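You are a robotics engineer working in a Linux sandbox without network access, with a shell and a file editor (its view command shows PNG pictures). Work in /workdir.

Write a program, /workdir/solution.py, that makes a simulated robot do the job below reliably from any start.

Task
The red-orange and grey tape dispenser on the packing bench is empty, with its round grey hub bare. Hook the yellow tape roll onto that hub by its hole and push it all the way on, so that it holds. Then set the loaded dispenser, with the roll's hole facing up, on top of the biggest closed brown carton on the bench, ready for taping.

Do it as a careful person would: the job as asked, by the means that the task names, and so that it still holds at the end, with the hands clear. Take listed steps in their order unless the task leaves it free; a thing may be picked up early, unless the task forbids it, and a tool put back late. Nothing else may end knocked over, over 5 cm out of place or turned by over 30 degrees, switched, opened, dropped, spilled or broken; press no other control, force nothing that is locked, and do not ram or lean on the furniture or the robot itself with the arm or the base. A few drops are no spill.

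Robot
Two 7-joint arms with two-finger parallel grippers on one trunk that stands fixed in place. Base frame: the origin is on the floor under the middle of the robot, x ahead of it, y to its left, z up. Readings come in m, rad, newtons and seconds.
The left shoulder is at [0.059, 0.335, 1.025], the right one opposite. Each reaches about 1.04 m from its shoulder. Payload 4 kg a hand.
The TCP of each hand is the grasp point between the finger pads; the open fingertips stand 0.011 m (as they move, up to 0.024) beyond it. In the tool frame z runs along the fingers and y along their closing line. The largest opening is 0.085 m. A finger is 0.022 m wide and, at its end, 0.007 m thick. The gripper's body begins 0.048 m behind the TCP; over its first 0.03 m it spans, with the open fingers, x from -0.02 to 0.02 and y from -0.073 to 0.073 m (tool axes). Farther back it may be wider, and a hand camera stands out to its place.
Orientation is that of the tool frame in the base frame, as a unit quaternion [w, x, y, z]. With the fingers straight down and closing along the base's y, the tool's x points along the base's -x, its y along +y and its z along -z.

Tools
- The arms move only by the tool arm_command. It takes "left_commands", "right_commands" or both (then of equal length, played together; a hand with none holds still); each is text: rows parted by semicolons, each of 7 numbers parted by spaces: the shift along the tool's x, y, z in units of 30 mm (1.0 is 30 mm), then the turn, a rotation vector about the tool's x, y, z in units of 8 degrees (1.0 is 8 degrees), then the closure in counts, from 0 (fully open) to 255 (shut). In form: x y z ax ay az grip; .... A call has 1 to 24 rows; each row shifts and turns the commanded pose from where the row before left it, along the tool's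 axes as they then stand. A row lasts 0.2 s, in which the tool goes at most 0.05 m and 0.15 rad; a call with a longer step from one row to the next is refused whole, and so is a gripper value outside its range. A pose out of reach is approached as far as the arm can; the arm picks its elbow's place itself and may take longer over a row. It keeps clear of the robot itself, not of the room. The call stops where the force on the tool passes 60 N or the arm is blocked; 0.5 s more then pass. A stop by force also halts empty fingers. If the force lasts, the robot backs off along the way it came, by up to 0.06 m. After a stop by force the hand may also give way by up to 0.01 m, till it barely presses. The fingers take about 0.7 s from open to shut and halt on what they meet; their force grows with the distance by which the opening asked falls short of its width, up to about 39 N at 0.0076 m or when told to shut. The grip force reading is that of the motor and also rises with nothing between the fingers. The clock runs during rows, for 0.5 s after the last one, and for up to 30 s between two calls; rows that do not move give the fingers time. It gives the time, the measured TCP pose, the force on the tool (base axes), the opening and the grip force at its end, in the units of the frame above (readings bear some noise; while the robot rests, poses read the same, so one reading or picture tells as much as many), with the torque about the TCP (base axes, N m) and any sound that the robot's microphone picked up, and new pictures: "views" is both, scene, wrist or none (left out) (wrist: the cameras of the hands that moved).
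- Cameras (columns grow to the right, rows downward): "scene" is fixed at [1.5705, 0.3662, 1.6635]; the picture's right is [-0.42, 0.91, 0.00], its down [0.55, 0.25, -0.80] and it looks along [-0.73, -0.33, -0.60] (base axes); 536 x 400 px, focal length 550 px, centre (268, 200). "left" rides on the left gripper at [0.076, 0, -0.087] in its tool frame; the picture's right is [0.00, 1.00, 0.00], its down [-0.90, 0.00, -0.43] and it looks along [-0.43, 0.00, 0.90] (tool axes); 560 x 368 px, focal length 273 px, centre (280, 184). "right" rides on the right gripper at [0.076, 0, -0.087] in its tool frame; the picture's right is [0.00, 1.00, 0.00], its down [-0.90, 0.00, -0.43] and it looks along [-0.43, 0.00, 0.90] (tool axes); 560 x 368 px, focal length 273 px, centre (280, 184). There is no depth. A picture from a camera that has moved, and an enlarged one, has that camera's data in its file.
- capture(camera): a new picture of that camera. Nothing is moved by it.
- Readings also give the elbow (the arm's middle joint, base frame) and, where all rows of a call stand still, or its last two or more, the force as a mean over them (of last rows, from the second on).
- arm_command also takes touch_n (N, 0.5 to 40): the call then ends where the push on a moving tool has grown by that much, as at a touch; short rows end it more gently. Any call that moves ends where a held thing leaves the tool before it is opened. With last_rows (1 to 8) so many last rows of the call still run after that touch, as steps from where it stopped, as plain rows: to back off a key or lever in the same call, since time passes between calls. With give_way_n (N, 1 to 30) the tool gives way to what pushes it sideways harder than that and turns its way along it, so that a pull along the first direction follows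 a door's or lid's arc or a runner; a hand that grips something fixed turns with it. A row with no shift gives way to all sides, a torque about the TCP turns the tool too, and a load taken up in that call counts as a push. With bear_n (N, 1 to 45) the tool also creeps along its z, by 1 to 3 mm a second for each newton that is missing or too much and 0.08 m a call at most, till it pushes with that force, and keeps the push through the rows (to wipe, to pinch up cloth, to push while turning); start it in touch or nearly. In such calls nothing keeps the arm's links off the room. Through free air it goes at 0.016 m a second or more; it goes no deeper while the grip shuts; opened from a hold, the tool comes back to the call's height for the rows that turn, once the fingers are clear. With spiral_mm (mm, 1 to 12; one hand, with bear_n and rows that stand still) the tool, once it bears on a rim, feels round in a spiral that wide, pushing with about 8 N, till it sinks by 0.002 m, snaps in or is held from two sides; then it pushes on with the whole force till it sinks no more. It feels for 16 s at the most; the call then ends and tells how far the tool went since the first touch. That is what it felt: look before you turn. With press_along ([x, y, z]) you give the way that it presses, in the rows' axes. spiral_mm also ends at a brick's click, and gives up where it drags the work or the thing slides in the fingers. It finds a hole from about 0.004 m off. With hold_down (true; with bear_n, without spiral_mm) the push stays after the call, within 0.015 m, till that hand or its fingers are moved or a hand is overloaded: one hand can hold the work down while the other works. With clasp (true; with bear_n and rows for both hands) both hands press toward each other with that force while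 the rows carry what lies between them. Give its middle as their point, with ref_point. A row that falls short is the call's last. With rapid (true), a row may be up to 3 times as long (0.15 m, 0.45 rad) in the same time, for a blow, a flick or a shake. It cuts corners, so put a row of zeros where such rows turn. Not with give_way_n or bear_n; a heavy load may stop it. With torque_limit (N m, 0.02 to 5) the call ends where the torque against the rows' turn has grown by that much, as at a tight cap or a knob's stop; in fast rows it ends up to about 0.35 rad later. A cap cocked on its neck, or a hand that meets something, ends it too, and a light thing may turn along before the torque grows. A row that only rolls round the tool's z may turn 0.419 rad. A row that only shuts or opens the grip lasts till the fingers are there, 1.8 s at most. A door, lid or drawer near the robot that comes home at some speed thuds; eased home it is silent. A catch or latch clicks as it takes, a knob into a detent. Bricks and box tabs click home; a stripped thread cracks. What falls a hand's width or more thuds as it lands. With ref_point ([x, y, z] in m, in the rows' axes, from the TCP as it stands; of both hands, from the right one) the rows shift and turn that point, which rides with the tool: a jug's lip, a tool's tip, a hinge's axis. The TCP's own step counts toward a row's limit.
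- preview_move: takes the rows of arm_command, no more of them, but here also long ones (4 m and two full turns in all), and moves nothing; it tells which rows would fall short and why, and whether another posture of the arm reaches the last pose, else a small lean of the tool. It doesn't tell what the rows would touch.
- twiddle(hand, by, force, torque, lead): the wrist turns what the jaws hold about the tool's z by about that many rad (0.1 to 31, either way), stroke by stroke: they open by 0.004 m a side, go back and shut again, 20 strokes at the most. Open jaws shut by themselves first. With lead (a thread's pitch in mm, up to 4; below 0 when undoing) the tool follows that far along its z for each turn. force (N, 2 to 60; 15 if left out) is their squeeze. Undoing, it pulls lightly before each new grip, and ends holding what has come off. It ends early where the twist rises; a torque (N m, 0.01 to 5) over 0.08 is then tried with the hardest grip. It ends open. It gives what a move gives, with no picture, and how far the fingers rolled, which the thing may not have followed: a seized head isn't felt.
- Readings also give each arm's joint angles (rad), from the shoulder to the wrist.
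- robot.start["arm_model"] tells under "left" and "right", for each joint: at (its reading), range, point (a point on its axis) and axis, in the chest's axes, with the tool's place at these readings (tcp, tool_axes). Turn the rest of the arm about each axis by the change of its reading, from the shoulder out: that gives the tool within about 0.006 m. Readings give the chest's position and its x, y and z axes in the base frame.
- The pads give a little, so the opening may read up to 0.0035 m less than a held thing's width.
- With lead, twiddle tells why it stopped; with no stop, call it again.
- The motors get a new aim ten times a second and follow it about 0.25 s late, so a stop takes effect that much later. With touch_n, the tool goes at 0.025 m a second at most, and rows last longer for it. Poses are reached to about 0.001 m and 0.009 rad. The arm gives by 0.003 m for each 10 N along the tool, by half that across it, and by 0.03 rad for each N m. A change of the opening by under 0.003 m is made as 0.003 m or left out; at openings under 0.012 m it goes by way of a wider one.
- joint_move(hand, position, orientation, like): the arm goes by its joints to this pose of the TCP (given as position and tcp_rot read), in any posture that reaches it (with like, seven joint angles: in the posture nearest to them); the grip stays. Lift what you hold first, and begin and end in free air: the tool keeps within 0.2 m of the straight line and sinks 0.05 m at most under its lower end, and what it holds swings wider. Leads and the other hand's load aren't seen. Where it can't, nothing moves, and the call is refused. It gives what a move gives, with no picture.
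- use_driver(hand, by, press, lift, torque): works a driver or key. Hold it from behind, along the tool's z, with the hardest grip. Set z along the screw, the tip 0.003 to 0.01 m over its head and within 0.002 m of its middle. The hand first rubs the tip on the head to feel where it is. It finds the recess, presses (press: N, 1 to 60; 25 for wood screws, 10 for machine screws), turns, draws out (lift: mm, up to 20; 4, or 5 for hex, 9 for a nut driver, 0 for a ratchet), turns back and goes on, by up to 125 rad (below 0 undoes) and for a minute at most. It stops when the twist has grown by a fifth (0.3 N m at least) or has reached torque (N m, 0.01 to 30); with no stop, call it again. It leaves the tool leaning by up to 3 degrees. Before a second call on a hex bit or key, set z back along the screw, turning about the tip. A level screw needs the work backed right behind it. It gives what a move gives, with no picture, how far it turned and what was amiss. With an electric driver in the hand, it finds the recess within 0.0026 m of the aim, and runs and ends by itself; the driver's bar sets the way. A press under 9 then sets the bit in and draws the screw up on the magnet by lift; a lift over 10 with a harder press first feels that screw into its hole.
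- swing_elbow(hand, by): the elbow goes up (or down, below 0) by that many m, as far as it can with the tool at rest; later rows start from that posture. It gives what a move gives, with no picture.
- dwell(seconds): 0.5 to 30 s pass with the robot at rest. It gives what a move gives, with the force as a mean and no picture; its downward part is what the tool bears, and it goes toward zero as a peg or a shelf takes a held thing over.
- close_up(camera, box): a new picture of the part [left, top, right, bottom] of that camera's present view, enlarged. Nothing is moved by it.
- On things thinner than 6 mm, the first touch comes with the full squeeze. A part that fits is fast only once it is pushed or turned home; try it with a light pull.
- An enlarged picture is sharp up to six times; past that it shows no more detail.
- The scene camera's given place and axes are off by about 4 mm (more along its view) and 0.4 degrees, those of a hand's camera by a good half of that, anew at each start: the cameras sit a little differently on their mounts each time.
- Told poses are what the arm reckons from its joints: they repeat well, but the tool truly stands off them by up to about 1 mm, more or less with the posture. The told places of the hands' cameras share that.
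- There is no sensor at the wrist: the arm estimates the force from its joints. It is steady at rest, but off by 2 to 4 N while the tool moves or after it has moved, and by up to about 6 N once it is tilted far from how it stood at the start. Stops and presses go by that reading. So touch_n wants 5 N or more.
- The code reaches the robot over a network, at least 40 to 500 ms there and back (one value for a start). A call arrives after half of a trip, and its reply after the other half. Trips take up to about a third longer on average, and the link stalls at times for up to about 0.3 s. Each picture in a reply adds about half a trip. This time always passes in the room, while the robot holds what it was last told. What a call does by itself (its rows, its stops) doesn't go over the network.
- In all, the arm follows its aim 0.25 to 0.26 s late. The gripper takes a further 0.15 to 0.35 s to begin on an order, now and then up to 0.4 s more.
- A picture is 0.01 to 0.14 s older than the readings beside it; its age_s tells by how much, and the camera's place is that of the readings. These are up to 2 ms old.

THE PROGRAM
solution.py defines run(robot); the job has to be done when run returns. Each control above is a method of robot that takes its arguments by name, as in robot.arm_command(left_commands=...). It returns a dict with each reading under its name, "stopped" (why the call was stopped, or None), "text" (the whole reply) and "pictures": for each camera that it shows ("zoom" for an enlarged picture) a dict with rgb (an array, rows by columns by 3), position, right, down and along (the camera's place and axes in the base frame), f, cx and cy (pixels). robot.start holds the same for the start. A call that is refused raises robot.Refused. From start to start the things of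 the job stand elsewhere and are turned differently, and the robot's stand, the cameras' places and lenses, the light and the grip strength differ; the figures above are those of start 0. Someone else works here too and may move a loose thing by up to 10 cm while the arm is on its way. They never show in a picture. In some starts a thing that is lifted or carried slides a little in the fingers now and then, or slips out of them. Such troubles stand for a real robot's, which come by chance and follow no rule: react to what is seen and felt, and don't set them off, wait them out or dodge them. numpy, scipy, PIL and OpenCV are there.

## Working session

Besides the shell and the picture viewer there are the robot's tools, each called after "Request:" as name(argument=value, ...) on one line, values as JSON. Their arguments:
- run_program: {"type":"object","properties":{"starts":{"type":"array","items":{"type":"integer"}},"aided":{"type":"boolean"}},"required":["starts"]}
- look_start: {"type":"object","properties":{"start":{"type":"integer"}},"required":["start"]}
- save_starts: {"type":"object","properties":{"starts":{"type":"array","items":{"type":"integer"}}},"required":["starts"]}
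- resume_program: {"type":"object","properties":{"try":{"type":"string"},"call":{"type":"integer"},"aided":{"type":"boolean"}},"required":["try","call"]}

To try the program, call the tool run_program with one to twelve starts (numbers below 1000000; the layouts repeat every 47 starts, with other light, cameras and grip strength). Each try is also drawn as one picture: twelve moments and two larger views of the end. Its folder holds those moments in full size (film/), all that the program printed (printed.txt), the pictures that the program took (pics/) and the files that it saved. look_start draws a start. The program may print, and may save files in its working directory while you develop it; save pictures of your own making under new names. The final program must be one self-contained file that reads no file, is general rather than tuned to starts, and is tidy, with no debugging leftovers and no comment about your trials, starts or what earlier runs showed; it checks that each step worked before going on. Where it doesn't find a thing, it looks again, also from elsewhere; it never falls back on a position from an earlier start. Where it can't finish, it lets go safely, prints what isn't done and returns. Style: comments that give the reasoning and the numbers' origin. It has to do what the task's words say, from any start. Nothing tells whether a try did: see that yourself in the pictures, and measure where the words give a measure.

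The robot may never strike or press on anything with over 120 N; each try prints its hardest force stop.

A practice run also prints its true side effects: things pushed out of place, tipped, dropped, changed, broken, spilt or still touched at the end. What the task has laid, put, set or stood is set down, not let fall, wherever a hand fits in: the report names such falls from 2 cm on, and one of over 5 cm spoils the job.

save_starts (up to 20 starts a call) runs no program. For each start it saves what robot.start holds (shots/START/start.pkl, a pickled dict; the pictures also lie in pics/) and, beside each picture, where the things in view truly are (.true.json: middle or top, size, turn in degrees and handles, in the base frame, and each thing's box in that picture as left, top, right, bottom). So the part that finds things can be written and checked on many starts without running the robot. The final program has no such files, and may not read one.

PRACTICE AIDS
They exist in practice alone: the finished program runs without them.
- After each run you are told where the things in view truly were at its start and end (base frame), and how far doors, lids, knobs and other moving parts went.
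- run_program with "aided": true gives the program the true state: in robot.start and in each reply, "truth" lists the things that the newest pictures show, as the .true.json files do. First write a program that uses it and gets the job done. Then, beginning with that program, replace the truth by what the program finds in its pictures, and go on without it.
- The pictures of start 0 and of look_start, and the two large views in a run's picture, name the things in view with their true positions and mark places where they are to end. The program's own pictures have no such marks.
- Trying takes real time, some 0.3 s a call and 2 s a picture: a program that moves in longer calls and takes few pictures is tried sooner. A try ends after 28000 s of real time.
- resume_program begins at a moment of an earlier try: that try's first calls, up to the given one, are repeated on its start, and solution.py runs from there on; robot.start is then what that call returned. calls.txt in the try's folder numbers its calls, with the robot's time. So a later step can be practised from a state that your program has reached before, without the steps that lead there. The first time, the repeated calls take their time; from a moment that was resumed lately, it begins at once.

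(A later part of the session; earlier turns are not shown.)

View /workdir/v/scene0.png

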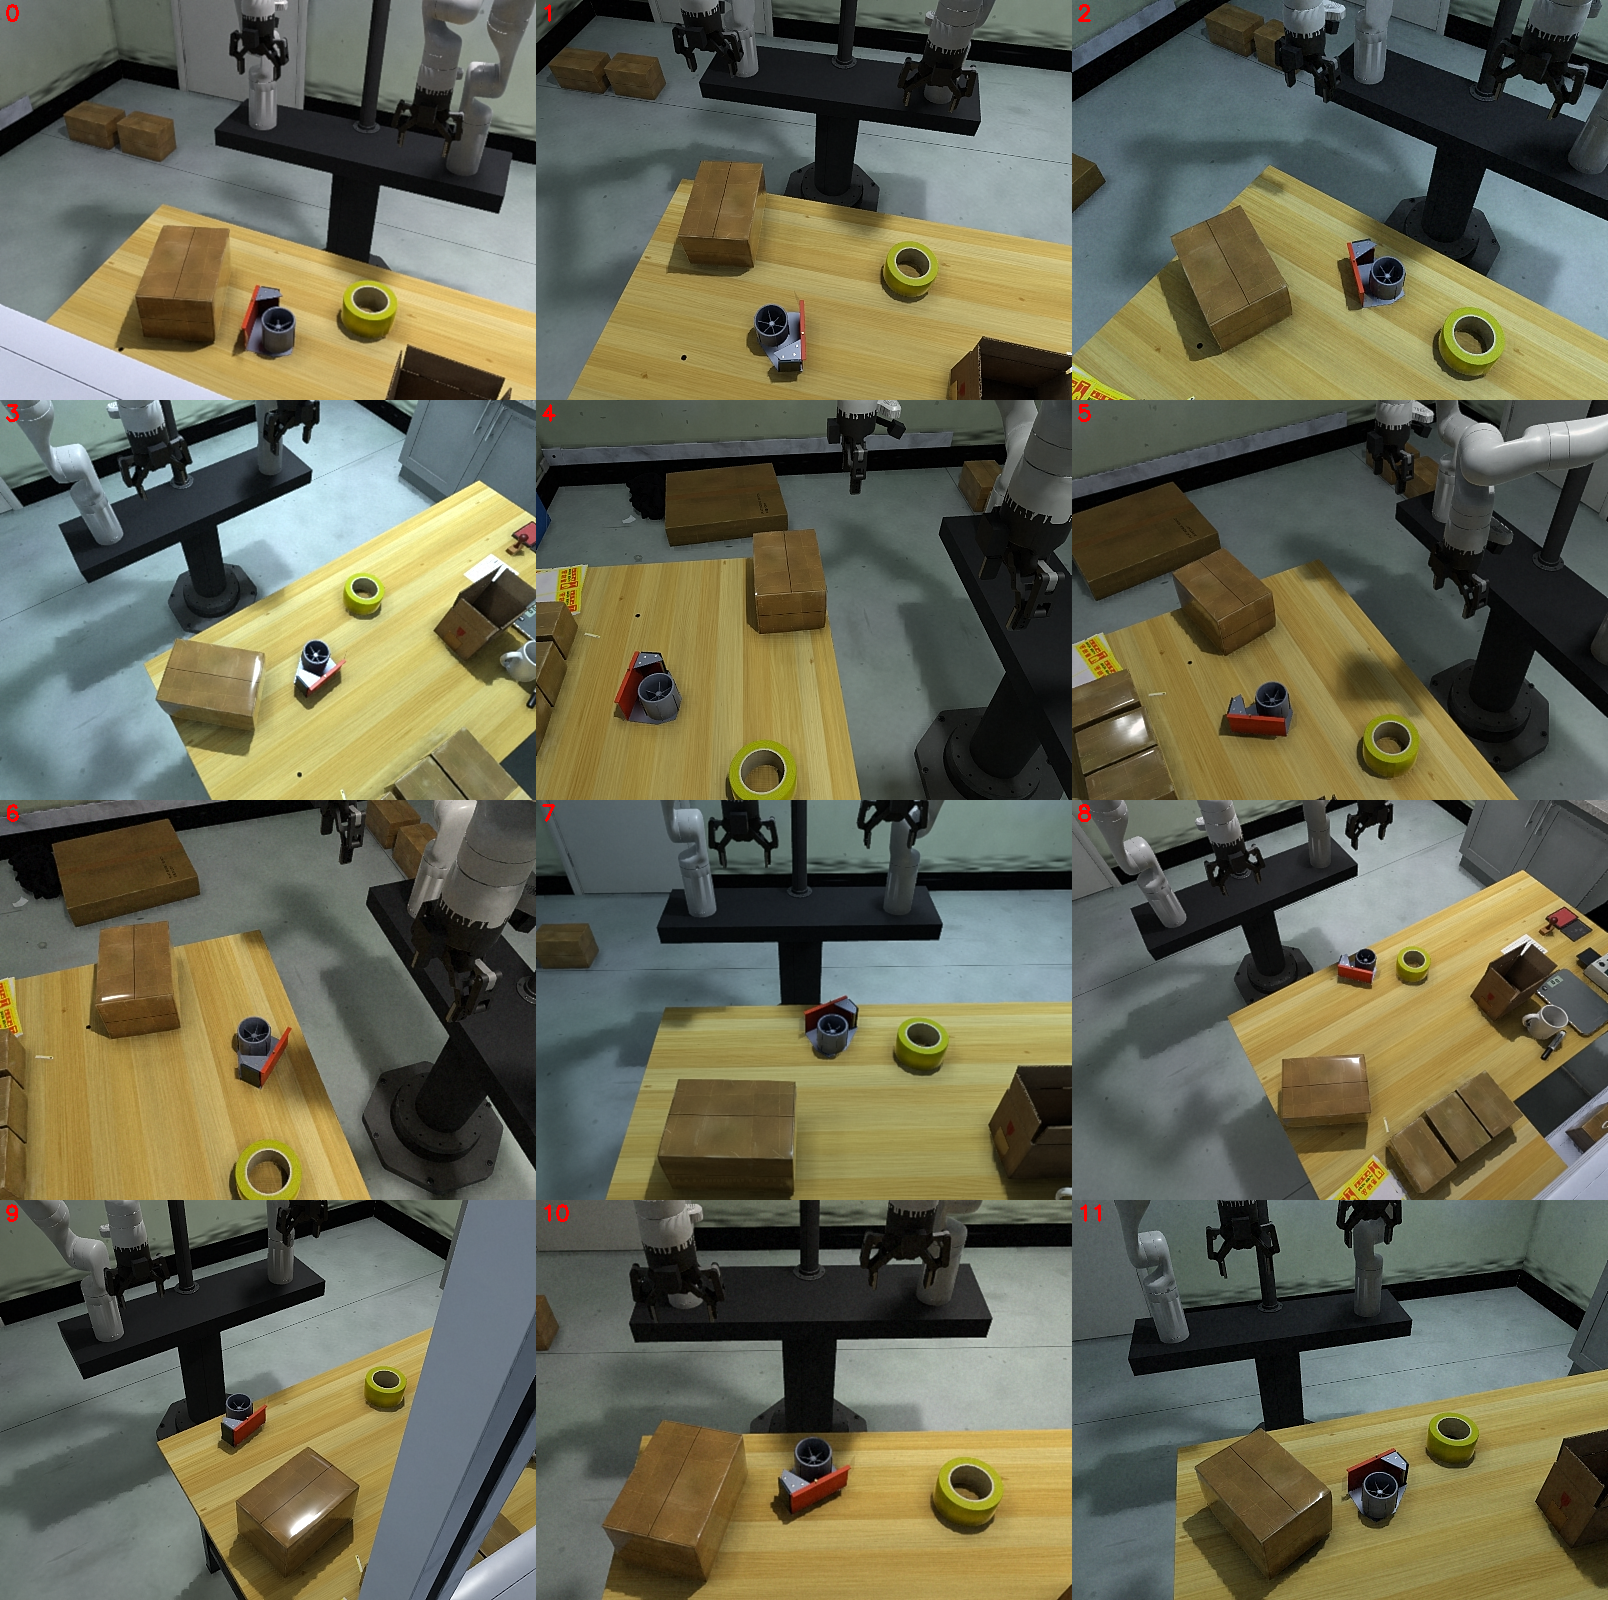

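View /workdir/v/scene1.png

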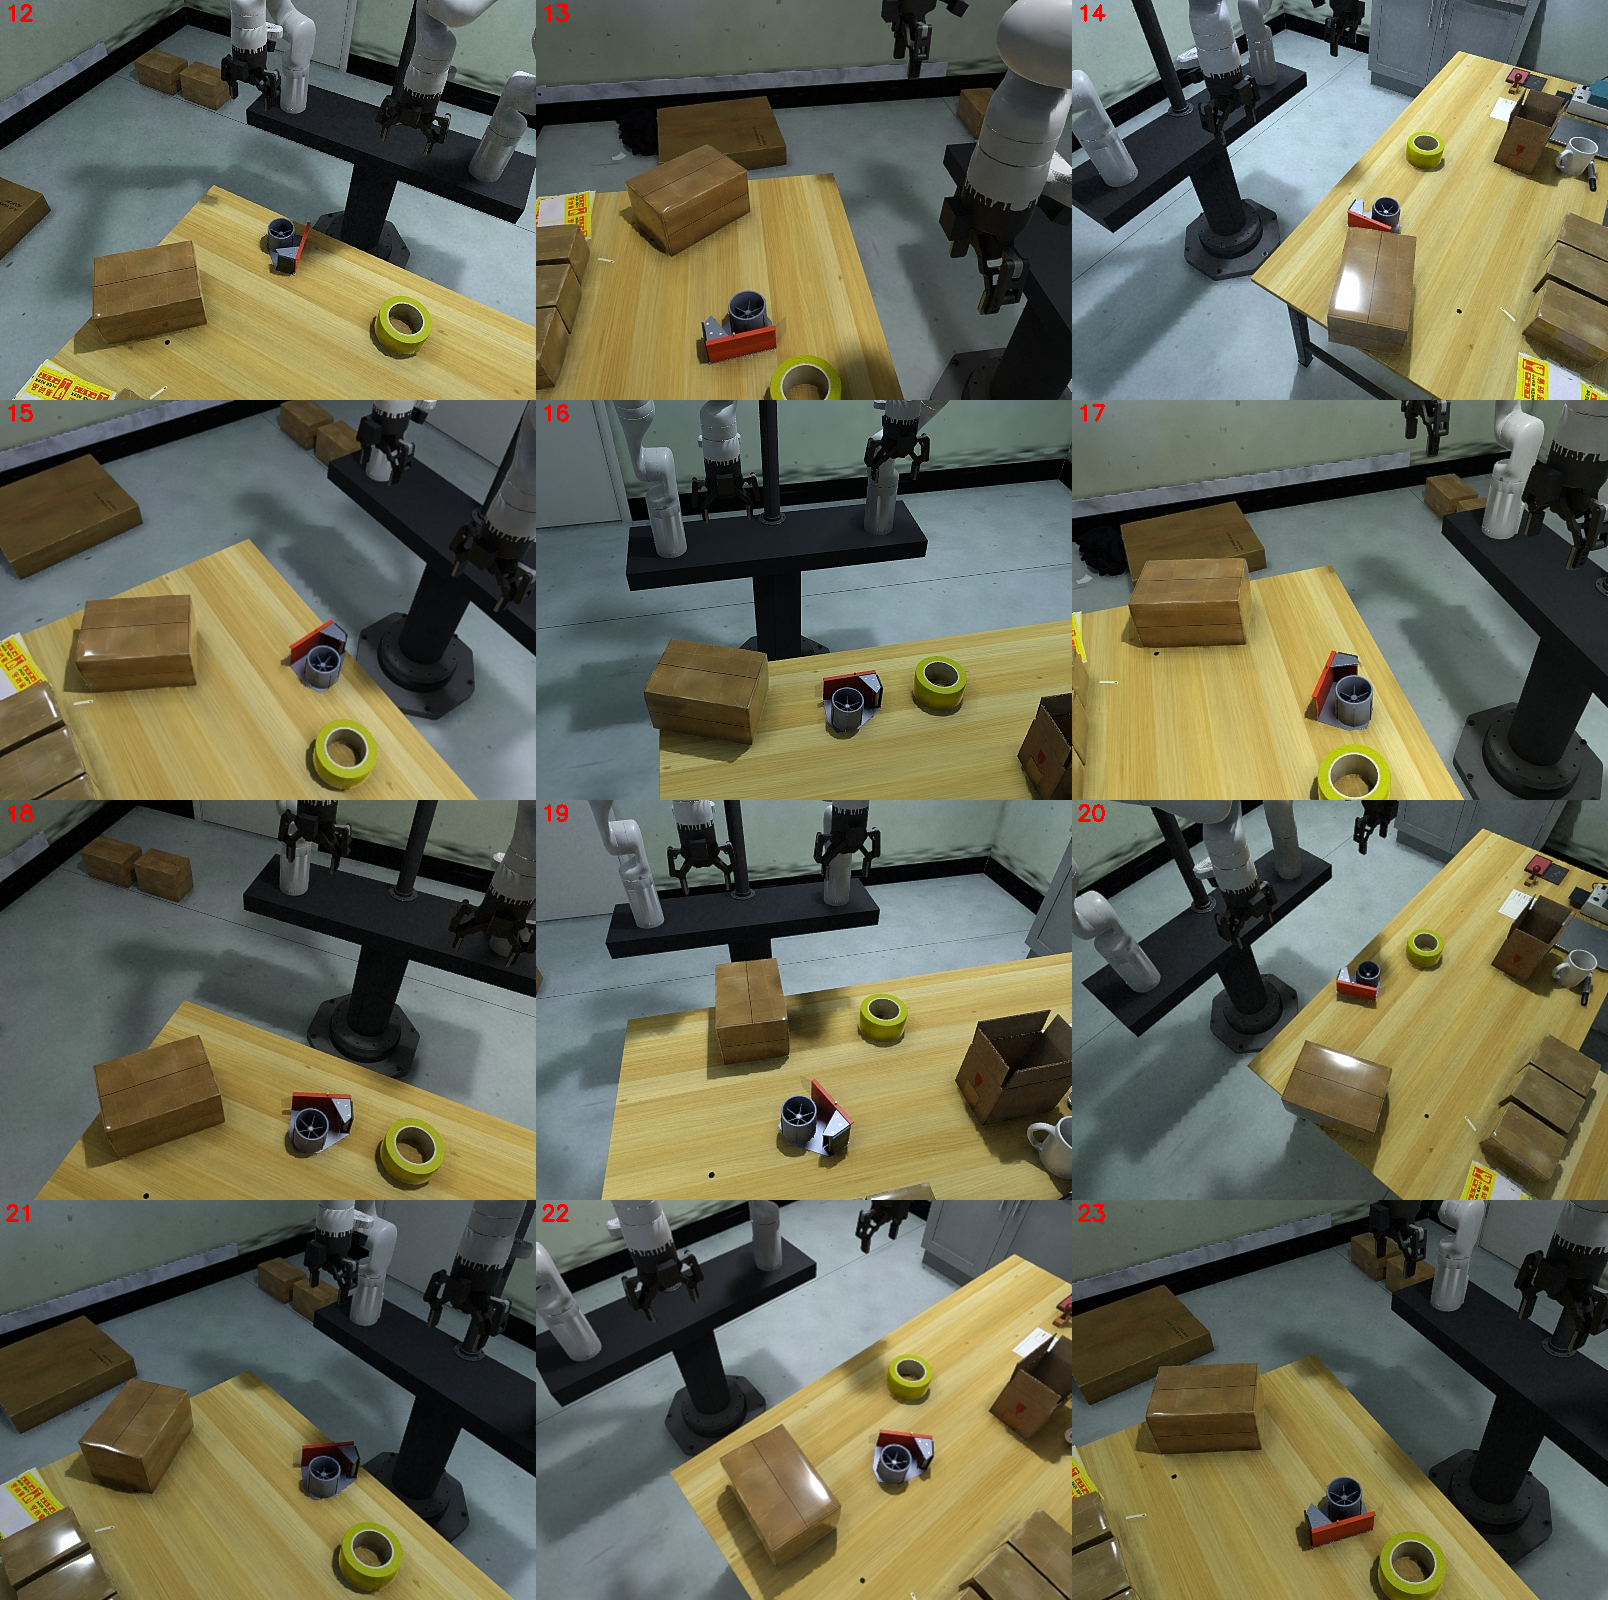

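View /workdir/v/scene2.png

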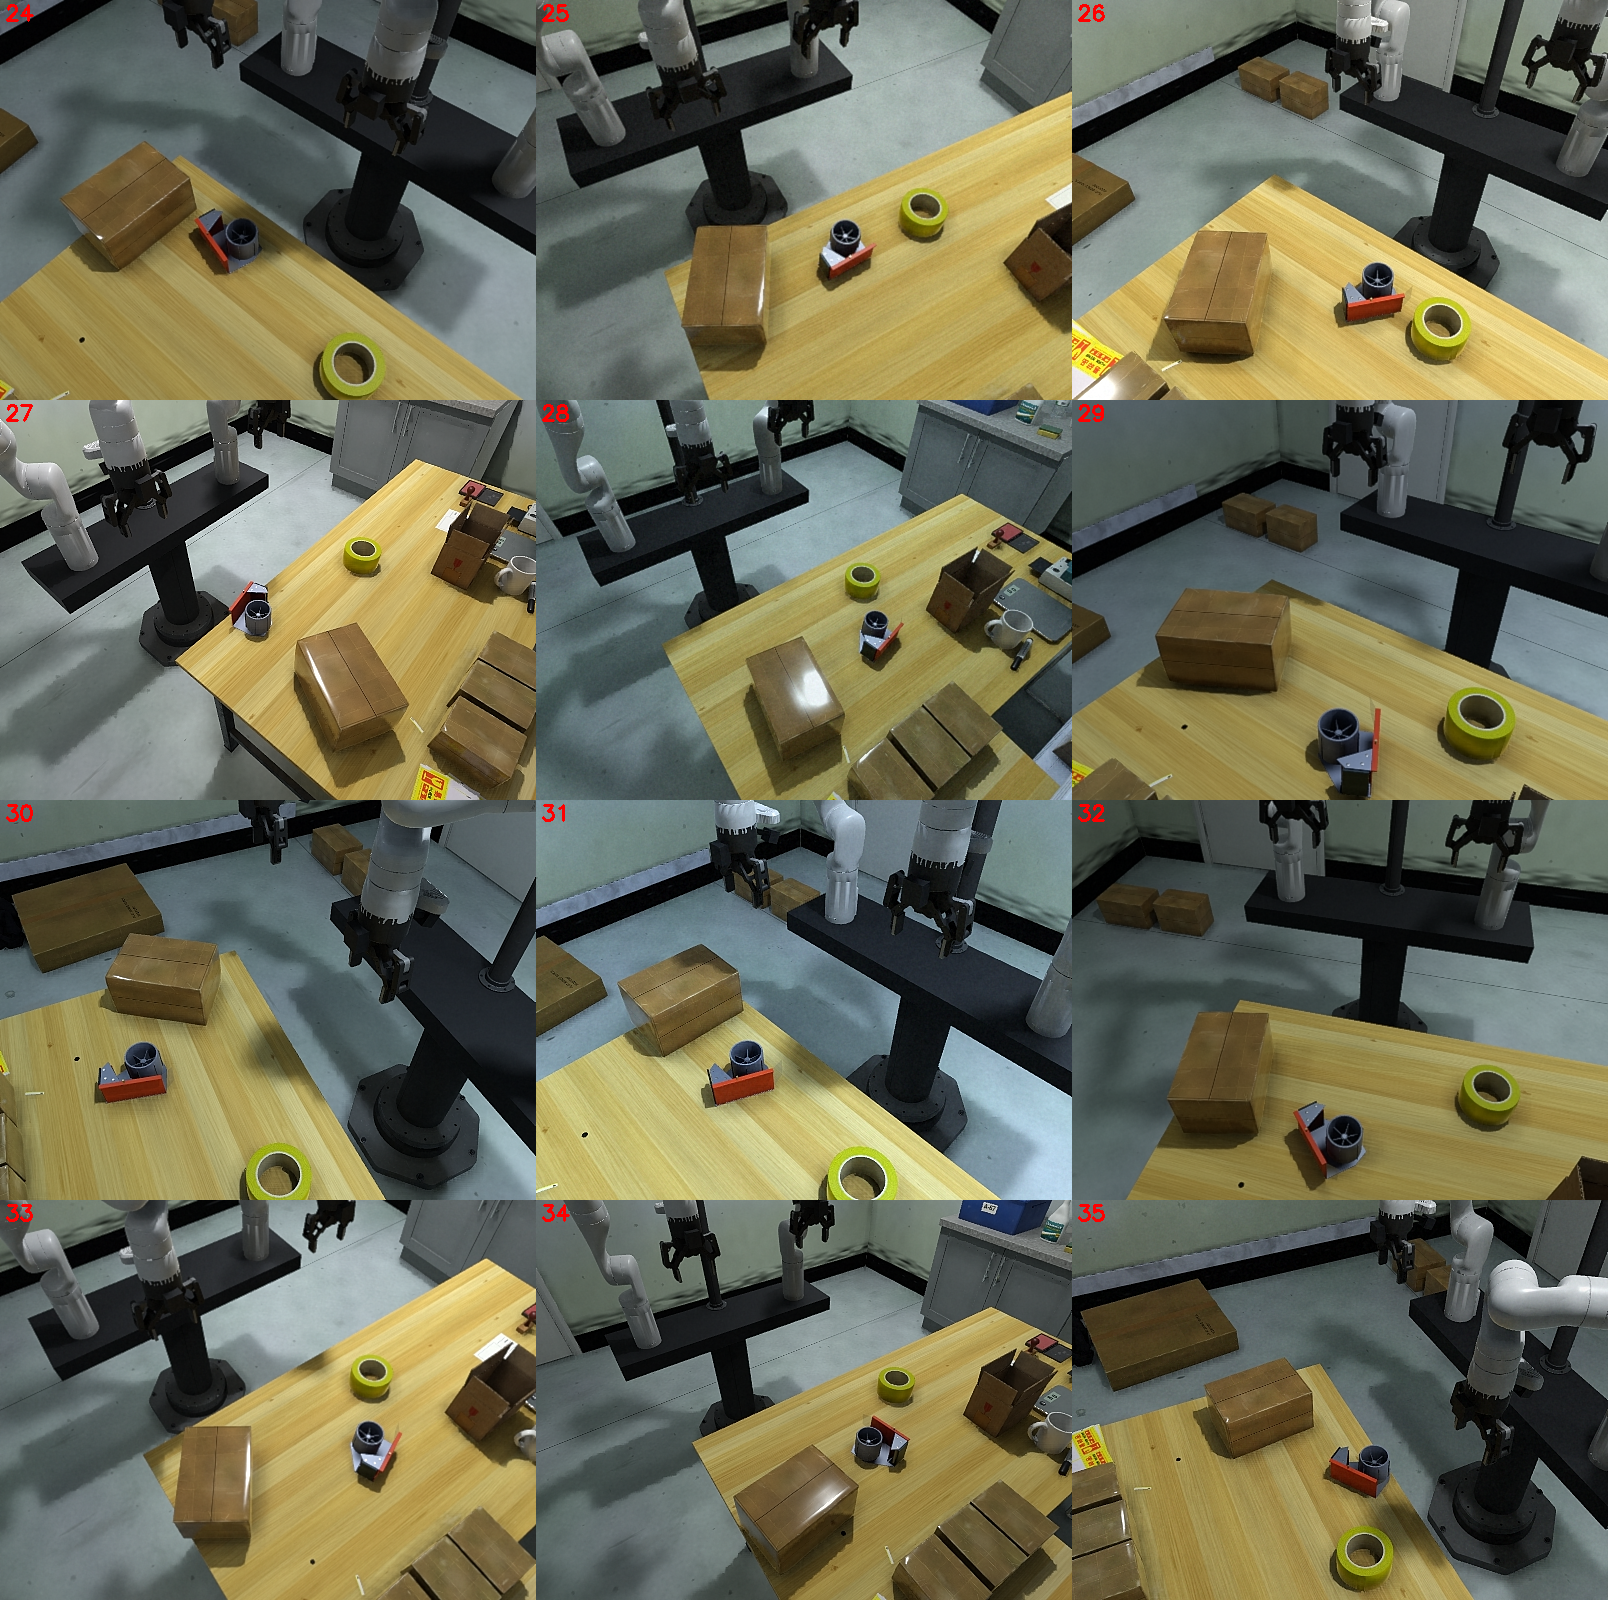

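View /workdir/v/scene3.png

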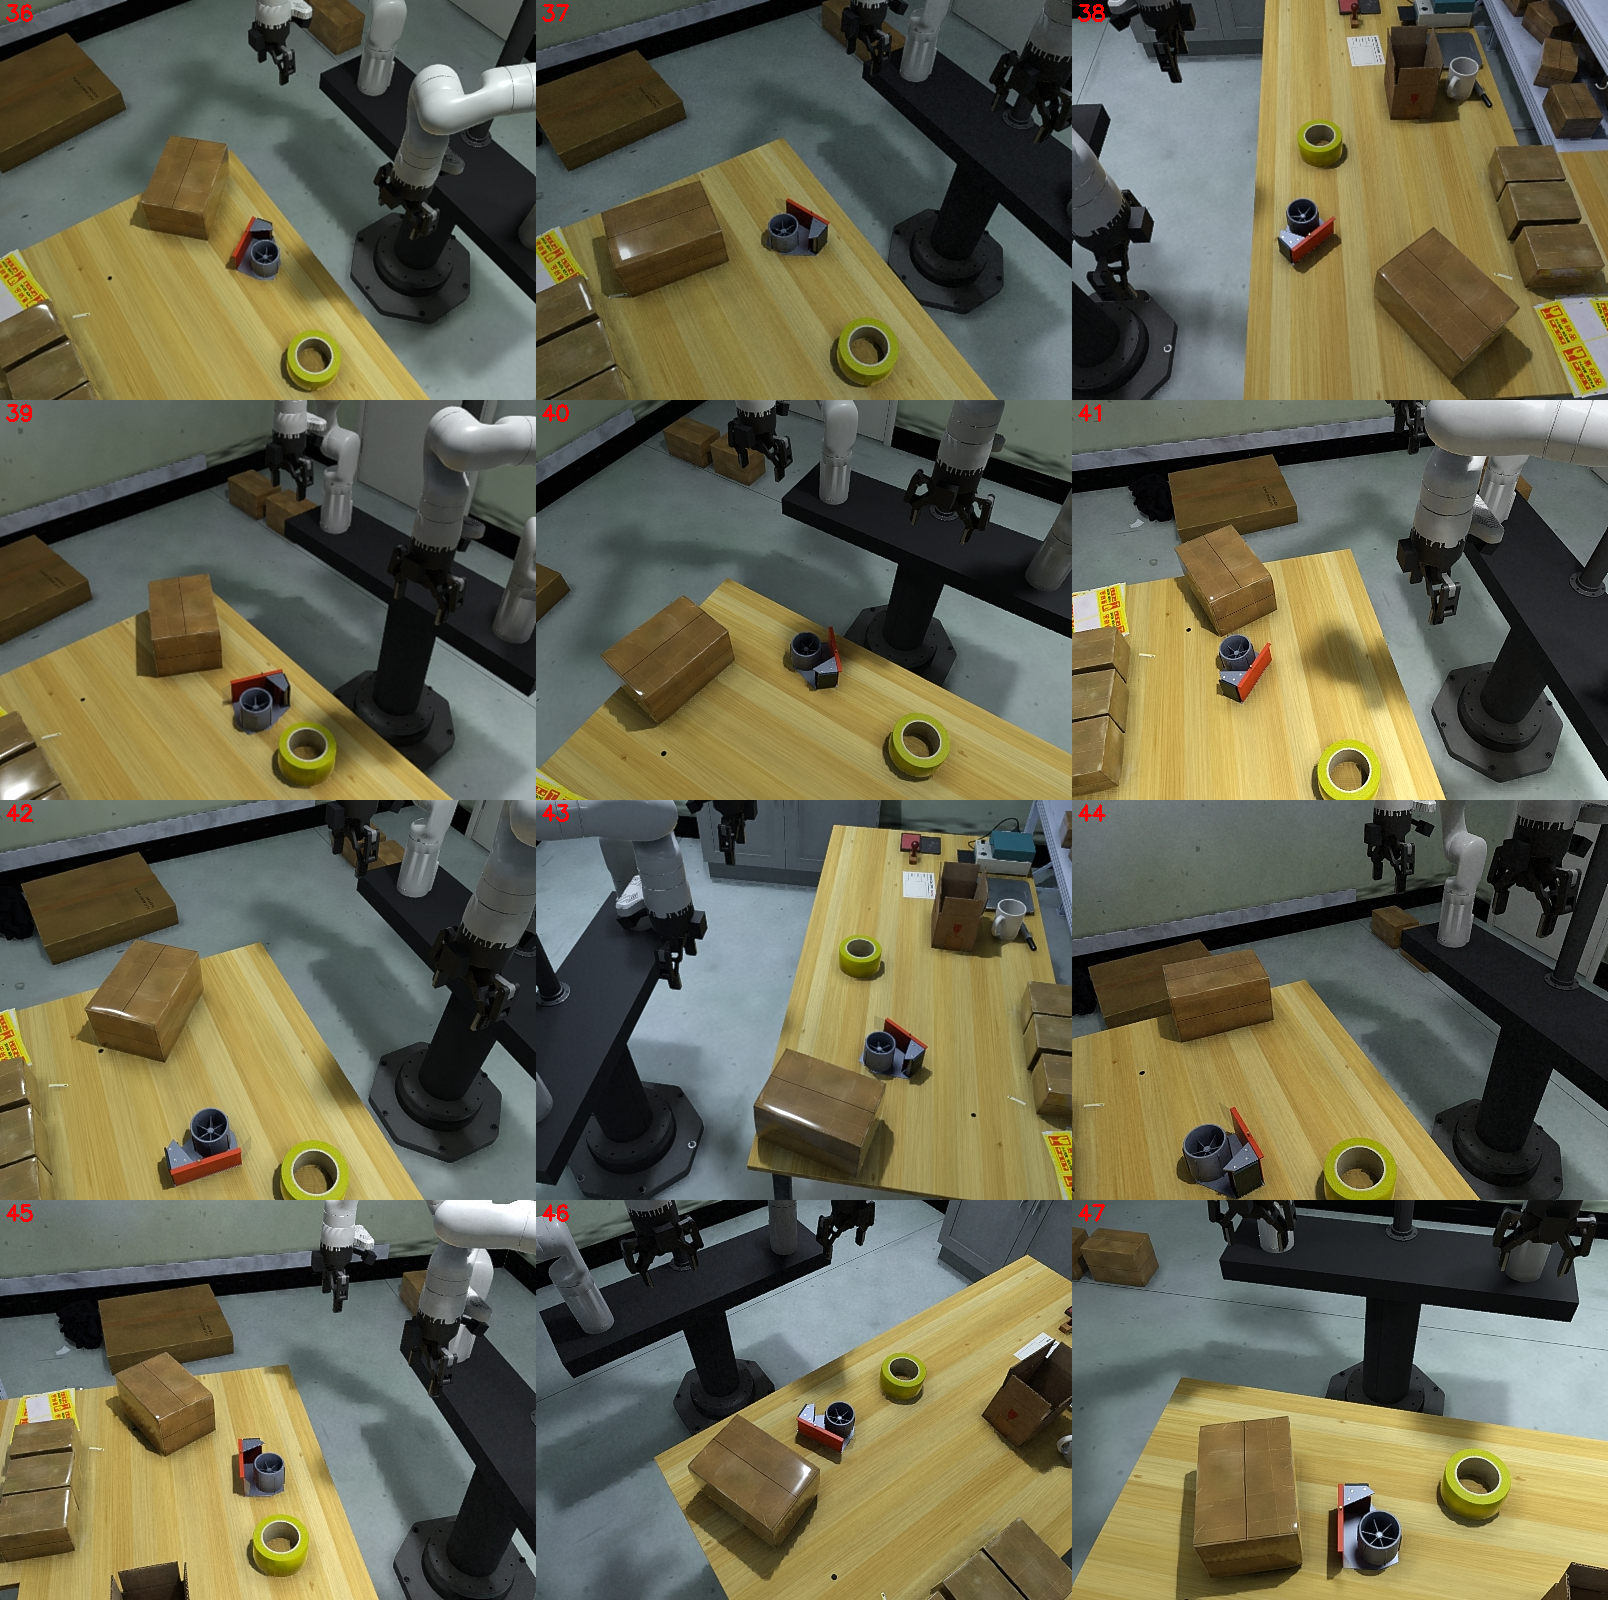

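```bash
cd /workdir; cat shots/2/pics/000_scene.true.json; echo; python3 -c "
import pickle, json, numpy as np
for i in range(0,50):
    s=pickle.load(open(f'shots/{i}/start.pkl','rb'))
    p=s['pictures']['scene']
    print(i,s['left_position'],s['right_position'],s['chest position'],p['position'].round(2),p['f'],s['pictures']['left']['f'],s['pictures']['right']['f'], s['left_tcp_rot'])
"
```

```text
{"time_s": 0.0, "things": [{"name": "dispenser hub", "centre": [0.643, 0.074, 0.743], "moves": "turns", "axis": [0.0, 0.0, 1.0], "pivot": [0.643, 0.074, 0.71], "now": -0.0, "shut_open": [0.0, 360.0], "box": [297, 256, 334, 300]}, {"name": "tape dispenser", "centre": [0.648, 0.053, 0.749], "size": [0.151, 0.104, 0.079], "yaw": -134.0, "tilt": 0, "foot_top_z": [0.71, 0.789], "box": [275, 238, 333, 310]}, {"name": "big carton", "centre": [0.832, -0.19, 0.775], "size": [0.23, 0.16, 0.13], "yaw": -116.0, "tilt": 0, "foot_top_z": [0.71, 0.84], "box": [98, 205, 221, 353]}]}
0 [0.4818, 0.2513, 1.0328] [0.4276, -0.1706, 1.1039] [0.0001, 0.0001, 1.0248] [1.57 0.37 1.66] 549.5 272.6 272.6 [0.0, 0.0, 1.0, 0.0]
1 [0.4841, 0.2465, 1.0371] [0.4917, -0.2335, 1.0555] [0.0, -0.0, 1.0247] [1.21 0.14 1.6 ] 409.7 272.6 272.6 [0.0, 0.001, 1.0, 0.0]
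2 [0.422, 0.1827, 1.1208] [0.4983, -0.2174, 1.0266] [-0.0001, 0.0002, 1.0248] [1.12 0.28 1.64] 476.7 272.6 272.6 [0.0, 0.0, 1.0, 0.0]
3 [0.438, 0.1396, 1.1182] [0.4183, -0.1904, 1.1267] [0.0, 0.0, 1.0247] [ 1.09 -0.35  1.64] 362.9 272.6 272.6 [0.0, 0.001, 1.0, 0.0]
4 [0.3889, 0.2444, 1.1302] [0.5025, -0.2061, 1.044] [-0.0, 0.0002, 1.0248] [0.68 0.64 1.55] 463.3 272.6 272.6 [0.0, 0.001, 1.0, -0.001]
5 [0.5024, 0.2076, 1.0344] [0.4438, -0.1191, 1.1044] [-0.0001, -0.0, 1.0247] [1.07 0.77 1.78] 549.5 272.6 272.6 [0.0, 0.0, 1.0, 0.0]
6 [0.4241, 0.1778, 1.1328] [0.423, -0.1796, 1.1186] [-0.0001, -0.0, 1.025] [0.75 0.5  1.62] 475.2 272.6 272.6 [0.0, 0.0, 1.0, 0.0]
7 [0.4167, 0.1943, 1.1214] [0.4432, -0.1223, 1.0925] [0.0001, -0.0001, 1.0248] [ 1.35 -0.01  1.52] 434.4 272.6 272.6 [0.0, 0.0, 1.0, -0.001]
8 [0.469, 0.2735, 1.1003] [0.4449, -0.1187, 1.0934] [-0.0001, -0.0001, 1.0248] [ 1.19 -0.27  1.71] 333.5 272.6 272.6 [0.0, 0.001, 1.0, 0.0]
9 [0.4313, 0.1594, 1.1144] [0.4508, -0.3036, 1.0931] [-0.0, 0.0001, 1.0249] [ 1.49 -0.58  1.78] 515.9 272.6 272.6 [0.0, 0.0, 1.0, 0.0]
10 [0.4359, 0.146, 1.0474] [0.4941, -0.2252, 1.0273] [-0.0001, -0.0001, 1.0246] [ 1.19 -0.03  1.56] 512.6 272.6 272.6 [0.0, 0.001, 1.0, 0.0]
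11 [0.4152, 0.1986, 1.1231] [0.4513, -0.0887, 1.0979] [0.0, -0.0001, 1.0248] [ 1.34 -0.13  1.47] 421.1 272.6 272.6 [0.001, 0.0, 1.0, -0.001]
12 [0.44, 0.1353, 1.0532] [0.4935, -0.2277, 1.0674] [-0.0, -0.0002, 1.0248] [1.23 0.24 1.68] 441.4 272.6 272.6 [0.0, -0.001, 1.0, 0.0]
13 [0.4677, 0.2759, 1.0553] [0.4171, -0.1942, 1.124] [0.0, 0.0001, 1.0248] [0.73 0.65 1.51] 490.6 272.6 272.6 [0.0, 0.0, 1.0, -0.001]
14 [0.5045, 0.2011, 1.0488] [0.4971, -0.2192, 1.0306] [0.0, -0.0001, 1.0249] [ 1.04 -0.65  1.53] 377.6 272.6 272.6 [0.0, 0.0, 1.0, 0.0]
15 [0.4538, 0.2984, 1.039] [0.3727, -0.0524, 1.035] [0.0, -0.0001, 1.0247] [1.04 0.56 1.64] 480.9 272.6 272.6 [-0.001, 0.0, 1.0, 0.0]
16 [0.3963, 0.2333, 1.1131] [0.4307, -0.1621, 1.0726] [0.0, -0.0001, 1.0248] [ 1.49 -0.2   1.73] 549.5 272.6 272.6 [0.0, 0.0, 1.0, 0.0]
17 [0.4034, 0.221, 1.1015] [0.4407, -0.1307, 1.1266] [0.0, -0.0, 1.0248] [0.88 0.68 1.48] 492.5 272.6 272.6 [0.0, 0.0, 1.0, 0.0]
18 [0.4957, 0.2221, 1.0591] [0.4356, -0.1483, 1.1136] [-0.0001, -0.0001, 1.025] [1.23 0.12 1.67] 467.0 272.6 272.6 [0.001, 0.002, 1.0, 0.001]
19 [0.5007, 0.2119, 1.0589] [0.4475, -0.1035, 1.0367] [0.0, -0.0001, 1.0249] [ 1.31 -0.06  1.45] 395.4 272.6 272.6 [0.001, -0.001, 1.0, 0.0]
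20 [0.4622, 0.2854, 1.0681] [0.4387, -0.1356, 1.0634] [-0.0001, -0.0001, 1.0248] [ 0.94 -0.44  1.66] 356.6 272.6 272.6 [0.0, 0.0, 1.0, 0.0]
21 [0.4245, 0.1771, 1.1137] [0.4401, -0.1361, 1.0629] [0.0, 0.0001, 1.0248] [1.1  0.52 1.58] 452.2 272.6 272.6 [0.001, 0.0, 1.0, -0.001]
22 [0.5159, 0.356, 1.0406] [0.4365, -0.1454, 1.0586] [-0.0001, -0.0002, 1.0248] [ 1.07 -0.32  1.58] 393.0 272.6 272.6 [0.001, 0.001, 1.0, 0.0]
23 [0.4064, 0.214, 1.132] [0.4431, -0.1203, 1.0932] [-0.0001, -0.0001, 1.0249] [0.98 0.53 1.56] 473.6 272.6 272.6 [-0.001, 0.001, 1.0, 0.0]
24 [0.4466, 0.109, 1.0891] [0.4777, -0.2598, 1.0814] [-0.0002, -0.0001, 1.0249] [0.96 0.31 1.66] 476.2 272.6 272.6 [-0.001, -0.002, 1.0, -0.001]
25 [0.4171, 0.194, 1.0895] [0.4421, -0.1257, 1.0449] [-0.0001, -0.0001, 1.0247] [ 1.08 -0.21  1.61] 403.9 272.6 272.6 [0.0, 0.0, 1.0, 0.0]
26 [0.3806, 0.2588, 1.12] [0.5238, -0.1427, 1.0318] [-0.0, 0.0001, 1.0248] [1.29 0.42 1.6 ] 448.4 272.6 272.6 [0.001, 0.0, 1.0, 0.0]
27 [0.4359, 0.1463, 1.0889] [0.4585, -0.2909, 1.0656] [-0.0001, 0.0, 1.0247] [ 1.08 -0.61  1.55] 369.4 272.6 272.6 [0.001, 0.001, 1.0, -0.001]
28 [0.4056, 0.2159, 1.1235] [0.4516, -0.0859, 1.0682] [0.0, -0.0, 1.0249] [ 1.26 -0.34  1.57] 337.6 272.6 272.6 [0.0, 0.0, 1.0, 0.0]
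29 [0.4289, 0.1661, 1.1012] [0.511, -0.1843, 1.0416] [-0.0001, -0.0001, 1.0249] [1.31 0.34 1.41] 463.2 272.6 272.6 [0.0, 0.0, 1.0, 0.0]
30 [0.4487, 0.0995, 1.0519] [0.454, -0.2987, 1.0786] [-0.0003, 0.0, 1.0248] [0.82 0.51 1.59] 460.3 272.6 272.6 [0.0, 0.001, 1.0, 0.0]
31 [0.4295, 0.164, 1.0794] [0.4984, -0.2168, 1.0349] [0.0001, 0.0001, 1.0247] [0.99 0.47 1.5 ] 448.9 272.6 272.6 [0.0, 0.0, 1.0, 0.0]
32 [0.4026, 0.2211, 1.1014] [0.4257, -0.1741, 1.1197] [0.0002, 0.0, 1.0247] [1.31 0.14 1.55] 438.8 272.6 272.6 [-0.001, -0.001, 1.0, -0.001]
33 [0.4655, 0.2792, 1.0401] [0.5122, -0.1825, 1.0468] [0.0, 0.0001, 1.0248] [ 1.12 -0.37  1.66] 396.2 272.6 272.6 [-0.001, -0.001, 1.0, 0.0]
34 [0.4241, 0.178, 1.1225] [0.4168, -0.195, 1.1117] [-0.0, 0.0, 1.0249] [ 1.33 -0.46  1.52] 352.4 272.6 272.6 [0.0, 0.0, 1.0, 0.0]
35 [0.5202, 0.3509, 1.0364] [0.4447, -0.1176, 1.1141] [-0.0001, 0.0002, 1.0247] [1.01 0.85 1.78] 549.5 272.6 272.6 [0.001, -0.001, 1.0, 0.0]
36 [0.4977, 0.2204, 1.0537] [0.4852, -0.2445, 1.0764] [0.0, 0.0001, 1.0248] [1.02 0.58 1.93] 549.5 272.6 272.6 [0.001, 0.002, 1.0, 0.0]
37 [0.3927, 0.2395, 1.1297] [0.4416, -0.1262, 1.0492] [0.0, -0.0002, 1.0248] [1.   0.56 1.65] 462.8 272.6 272.6 [0.0, 0.0, 1.0, 0.0]
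38 [0.4925, 0.2295, 1.0508] [0.4923, -0.2313, 1.0561] [-0.0001, 0.0001, 1.0249] [ 0.77 -0.57  1.68] 473.8 272.6 272.6 [0.0, 0.0, 1.0, -0.001]
39 [0.5215, 0.3388, 1.0732] [0.4429, -0.1225, 1.089] [0.0001, -0.0001, 1.0248] [1.21 0.76 1.69] 549.5 272.6 272.6 [0.0, 0.0, 1.0, 0.0]
40 [0.4501, 0.0953, 1.1159] [0.4507, -0.304, 1.0871] [-0.0, -0.0001, 1.0248] [1.1  0.21 1.68] 452.9 272.6 272.6 [0.001, 0.0, 1.0, -0.001]
41 [0.5096, 0.1888, 1.0496] [0.4189, -0.1902, 1.1155] [0.0, -0.0, 1.0248] [0.75 0.62 1.58] 440.4 272.6 272.6 [0.0, 0.001, 1.0, -0.002]
42 [0.47, 0.2732, 1.0385] [0.4478, -0.1058, 1.0587] [-0.0, 0.0, 1.0248] [0.93 0.6  1.58] 481.9 272.6 272.6 [0.0, -0.001, 1.0, 0.001]
43 [0.4239, 0.1787, 1.1085] [0.4179, -0.1914, 1.087] [0.0001, -0.0001, 1.0248] [ 0.76 -0.88  1.77] 549.5 272.6 272.6 [0.0, 0.0, 1.0, 0.0]
44 [0.411, 0.2069, 1.1098] [0.4415, -0.1282, 1.0636] [-0.0001, -0.0001, 1.0249] [0.94 0.65 1.39] 441.6 272.6 272.6 [0.001, 0.0, 1.0, -0.001]
45 [0.4329, 0.1547, 1.0931] [0.4981, -0.218, 1.052] [-0.0, -0.0002, 1.0249] [0.89 0.88 1.73] 549.5 272.6 272.6 [0.0, 0.0, 1.0, 0.0]
46 [0.4935, 0.2274, 1.0287] [0.4308, -0.1614, 1.0862] [-0.0, 0.0, 1.0248] [ 1.11 -0.32  1.6 ] 402.1 272.6 272.6 [0.0, 0.0, 1.0, 0.0]
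47 [0.479, 0.2566, 1.0519] [0.4999, -0.2127, 1.0543] [0.0, 0.0, 1.0249] [1.24 0.08 1.58] 519.9 272.6 272.6 [0.0, 0.0, 1.0, -0.002]
48 [0.4089, 0.2101, 1.1106] [0.5122, -0.1793, 1.0254] [-0.0001, 0.0, 1.0247] [ 0.82 -0.62  1.51] 447.6 272.6 272.6 [-0.001, 0.0, 1.0, 0.0]
49 [0.3916, 0.2408, 1.1325] [0.442, -0.1267, 1.1176] [-0.0, 0.0001, 1.0247] [0.99 0.4  1.64] 457.6 272.6 272.6 [0.0, 0.0, 1.0, 0.0]
```

```bash
cd /workdir; cat > lib0.py <<'E'
import numpy as np, cv2, pickle, time
from scipy.spatial.transform import Rotation as Rot
def unit(v):
    v=np.asarray(v,float); return v/np.linalg.norm(v)
def qmat(q): return Rot.from_quat([q[1],q[2],q[3],q[0]]).as_matrix()
def mquat(R):
    x,y,z,w=Rot.from_matrix(R).as_quat(); return [float(w),float(x),float(y),float(z)]
def Rz(a): return Rot.from_rotvec([0,0,a]).as_matrix()
def Ry(a): return Rot.from_rotvec([0,a,0]).as_matrix()
DOWN=np.diag([-1.,1,-1])
def tool(heading,lean):
    return Rz(heading)@Ry(-lean)@DOWN
class Bot:
    def __init__(s,robot):
        s.r=robot; s.last=dict(robot.start); s.grip={'left':0,'right':0}; s.n=0
    def pose(s,h): return np.array(s.last[h+'_position']),qmat(s.last[h+'_tcp_rot'])
    def rows(s,h,way,step=0.04,turn=0.12):
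        p,R=s.pose(h); out=[]
        for (p1,R1) in way:
            rv=Rot.from_matrix(R.T@R1).as_rotvec()
            n=max(1,int(np.ceil(max(np.linalg.norm(p1-p)/step,np.linalg.norm(rv)/turn))))
            for k in range(n):
                Rk=R@Rot.from_rotvec(rv*k/n).as_matrix()
                out.append(list(Rk.T@(p1-p)/n/0.03)+list(rv/n/np.radians(8))+[s.grip[h]])
            p,R=p1,R1
        return out
    def send(s,h,rows,**kw):
        for k in range(0,len(rows),24):
            txt='; '.join(' '.join(f'{v:.4f}' for v in r[:6])+f' {int(r[6])}' for r in rows[k:k+24])
            o=s.r.arm_command(**{h+'_commands':txt},**kw); s.last.update(o)
            if o['stopped']: break
        return o
    def move(s,h,p,R=None,step=0.04,turn=0.12,**kw):
        if R is None: R=s.pose(h)[1]
        o=s.send(h,s.rows(h,[(np.array(p,float),R)],step,turn),**kw)
        q,Q=s.pose(h)
        print(h,'move',np.round(p,4),'err',np.round((q-p)*1000,1),'rot',round(Rot.from_matrix(Q.T@R).magnitude(),3),o['stopped'],'F',o.get(h+'_force'),'q',o.get(h+'_joint angles'))
        return o
    def jaws(s,h,g,n=1):
        s.grip[h]=g; o=s.send(h,[[0]*6+[g]]*n); print('jaws',g,o[h+'_width'],o[h+'_grip_force'],o['clock']); return o
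    def save(s,pic,name):
        pickle.dump(pic,open(f'{name}.pkl','wb'))
def project(c,P):
    d=np.asarray(P,float)-c['position']; z=d@c['along']
    return np.stack([c['cx']+c['f']*(d@c['right'])/z,c['cy']+c['f']*(d@c['down'])/z],-1)
def ray(c,uv):
    uv=np.asarray(uv,float)
    return np.asarray(c['along'])+((uv[...,0:1]-c['cx'])*np.asarray(c['right'])+(uv[...,1:2]-c['cy'])*np.asarray(c['down']))/c['f']
def hit(c,uv,z):
    r=ray(c,uv); return c['position']+r*((z-c['position'][2])/r[...,2:3])
CAM=np.array([0.076,0,-0.087]); LOOK=unit([-0.43,0,0.903])
def view_pose(target,dist,heading,lean):
    R=tool(heading,lean); return np.asarray(target)-R@(CAM+dist*LOOK),R
E
cat > e1.py <<'E'
def run(robot):
    b=Bot(robot)
    print(robot.start.get('truth'))
    D=np.array([0.648,0.053,0.76])
    k=0
    for h,hd,ln,dist in [('left',-0.3,-0.44,0.26),('left',-1.2,0.3,0.27),('left',-0.3,0.4,0.27),('left',-2.2,0.1,0.27)]:
        p,R=view_pose(D,dist,hd,ln)
        o=b.move(h,p,R,views='wrist')
        if k==0: print(o['text']); print(o.keys())
        c=o['pictures'][h]; b.save(c,f'w{k}')
        u,v=project(c,D)
        o=robot.close_up(camera=h,box=[int(u-110),int(v-100),int(u+110),int(v+100)])
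        if k==0: print(o['text']); print(o.keys()); print({a:(x.shape if a=='rgb' else x) for a,x in o['pictures']['zoom'].items()},u,v)
        b.save(o['pictures']['zoom'],f'z{k}'); k+=1
    b.move('left',[0.45,0.3,1.05],DOWN)
    for h,hd,ln,dist in [('right',0.5,0.3,0.27),('right',1.5,0.3,0.27)]:
        p,R=view_pose(D,dist,hd,ln)
        o=b.move(h,p,R,views='wrist')
        c=o['pictures'][h]; b.save(c,f'w{k}')
        u,v=project(c,D)
        o=robot.close_up(camera=h,box=[int(u-110),int(v-100),int(u+110),int(v+100)])
        b.save(o['pictures']['zoom'],f'z{k}'); k+=1
    b.move('right',[0.45,-0.3,1.05],DOWN)
    for g in [0,50,100,150,200,230,255,0]: b.jaws('right',g)
    o=robot.capture(camera='scene'); print(o['text'])
    c=o['pictures']['scene']; u,v=project(c,D)
    o=robot.close_up(camera='scene',box=[int(u-45),int(v-45),int(u+45),int(v+45)])
    b.save(o['pictures']['zoom'],'zs')
    print({a:(x.shape if a=='rgb' else x) for a,x in o['pictures']['zoom'].items()},u,v)
    print(robot.preview_move(right_commands='-20 0 0 0 0 0 0')['text'])
    print(robot.preview_move(right_commands='-2 0 0 0 0 0 0'))
E
cat lib0.py e1.py > solution.py
```

```text
(no output)
```

Request:
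run_program(starts=[2], aided=true)

```text
start 2: the program ran to its end; ended at 36 s after 26 calls; force stops 0; side effects: none; picture: runs/004_start2/film.png
truly, at the start (base frame, m): dispenser hub middle [0.643, 0.074, 0.743], turned to -0.0 degrees (shut 0.0, open 360.0); tape dispenser middle [0.648, 0.053, 0.749], turned -134.0 degrees; big carton middle [0.832, -0.19, 0.775], turned -116.0 degrees
truly, at the end (base frame, m): dispenser hub middle [0.643, 0.074, 0.743], turned to -0.0 degrees (shut 0.0, open 360.0); tape dispenser middle [0.648, 0.053, 0.749], turned -134.0 degrees; big carton middle [0.832, -0.19, 0.775], turned -116.0 degrees; wide tape roll middle [0.67, 0.28, 0.74], turned -90.0 degrees
truly, parts that move: dispenser hub turns from 0 (shut) to 360 (open) degrees: -0 at the start, -0 to -0 on the way, -0 at the end
.0154, -0.9902]), 'f': 501.5, 'cx': 316.8, 'cy': 103.0, 'age_s': 0.027, 'rgb': (368, 560, 3)} 260.2836149424904 228.0047148841259
left move [0.6173 0.1319 0.8979] err [-2.2 -7.1 12.5] rot 0.202 None F [0.6, -0.7, 0.9] q [-0.192, 1.511, -2.08, 1.286, 1.625, 1.878, 3.065]
left move [0.5544 0.082  0.8888] err [-0.7 -0.7  0.2] rot 0.003 None F [-1.2, 1.4, 2.0] q [-0.183, 1.426, -1.861, 1.792, 1.756, 1.716, 1.859]
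left move [0.6807 0.0979 0.912 ] err [-70.5  -9.3 -13. ] rot 1.067 None F [-0.9, 0.6, 1.8] q [-0.213, 1.452, -1.918, 1.428, 1.595, 1.669, 3.067]
left move [0.45 0.3  1.05] err [-2.2 -0.1 -1.1] rot 0.012 None F [-0.8, -0.8, 0.7] q [-0.771, 0.876, -1.826, 1.602, 0.859, 1.737, 2.145]
right move [0.5737 0.0124 0.8979] err [-0.2 -0.7 -0.2] rot 0.004 None F [-0.1, -0.1, -1.1] q [0.117, 0.862, -0.935, 1.435, 0.93, 0.977, 2.398]
right move [ 0.642  -0.0314  0.8979] err [-26.3  16.6  -0.9] rot 0.37 None F [0.3, -0.1, 1.1] q [-0.07, 1.452, -1.897, 1.262, 1.578, 1.618, 3.061]
right move [ 0.45 -0.3   1.05] err [-0.4  0.5 -0.2] rot 0.007 None F [1.2, 0.7, -0.2] q [-0.756, 0.873, -1.813, 1.585, 0.857, 1.749, 2.154]
jaws 0 0.0851 0.0 25.6
jaws 50 0.0685 0.0 26.9
jaws 100 0.0518 0.0 28.2
jaws 150 0.0352 0.0 29.5
jaws 200 0.0179 0.1 30.7
jaws 230 0.0083 0.0 32.0
jaws 255 0.0 29.5 33.3
jaws 0 0.0848 0.0 35.2
taken
{'position': array([1.1167, 0.275 , 1.6369]), 'right': array([-0.5533,  0.833 ,  0.    ]), 'down': array([ 0.6517,  0.4329, -0.6228]), 'along': array([-0.5188, -0.3446, -0.7824]), 'f': 2118.6, 'cx': 112.4, 'cy': -102.2, 'age_s': 0.085, 'rgb': (400, 536, 3)} 303.26644388583827 268.52622469682603
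right hand would fall short: row 1 (row 1: joint 4, 6, 7 at its end (1 is at the shoulder); short by 0.335 m and 0.0 rad; no clear posture reaches the last pose from here)
{'stopped': None, 'text': 'every row is in reach', 'every row is in reach': '', 'truth': [{'name': 'dispenser hub', 'centre': [0.643, 0.074, 0.743], 'moves': 'turns', 'axis': [0.0, 0.0, 1.0], 'pivot': [0.643, 0.074, 0.71], 'now': -0.0, 'shut_open': [0.0, 360.0]}, {'name': 'tape dispenser', 'centre': [0.648, 0.053, 0.749], 'size': [0.151, 0.104, 0.079], 'yaw': -134.0, 'tilt': 0, 'foot_top_z': [0.71, 0.789]}, {'name': 'big carton', 'centre': [0.832, -0.19, 0.775], 'size': [0.23, 0.16, 0.13], 'yaw': -116.0, 'tilt': 0, 'foot_top_z': [0.71, 0.84]}, {'name': 'wide tape roll', 'centre': [0.67, 0.28, 0.74], 'size': [0.117, 0.117, 0.06], 'yaw': -90.0, 'tilt': 0, 'foot_top_z': [0.71, 0.77]}], 'pictures': {}}
```

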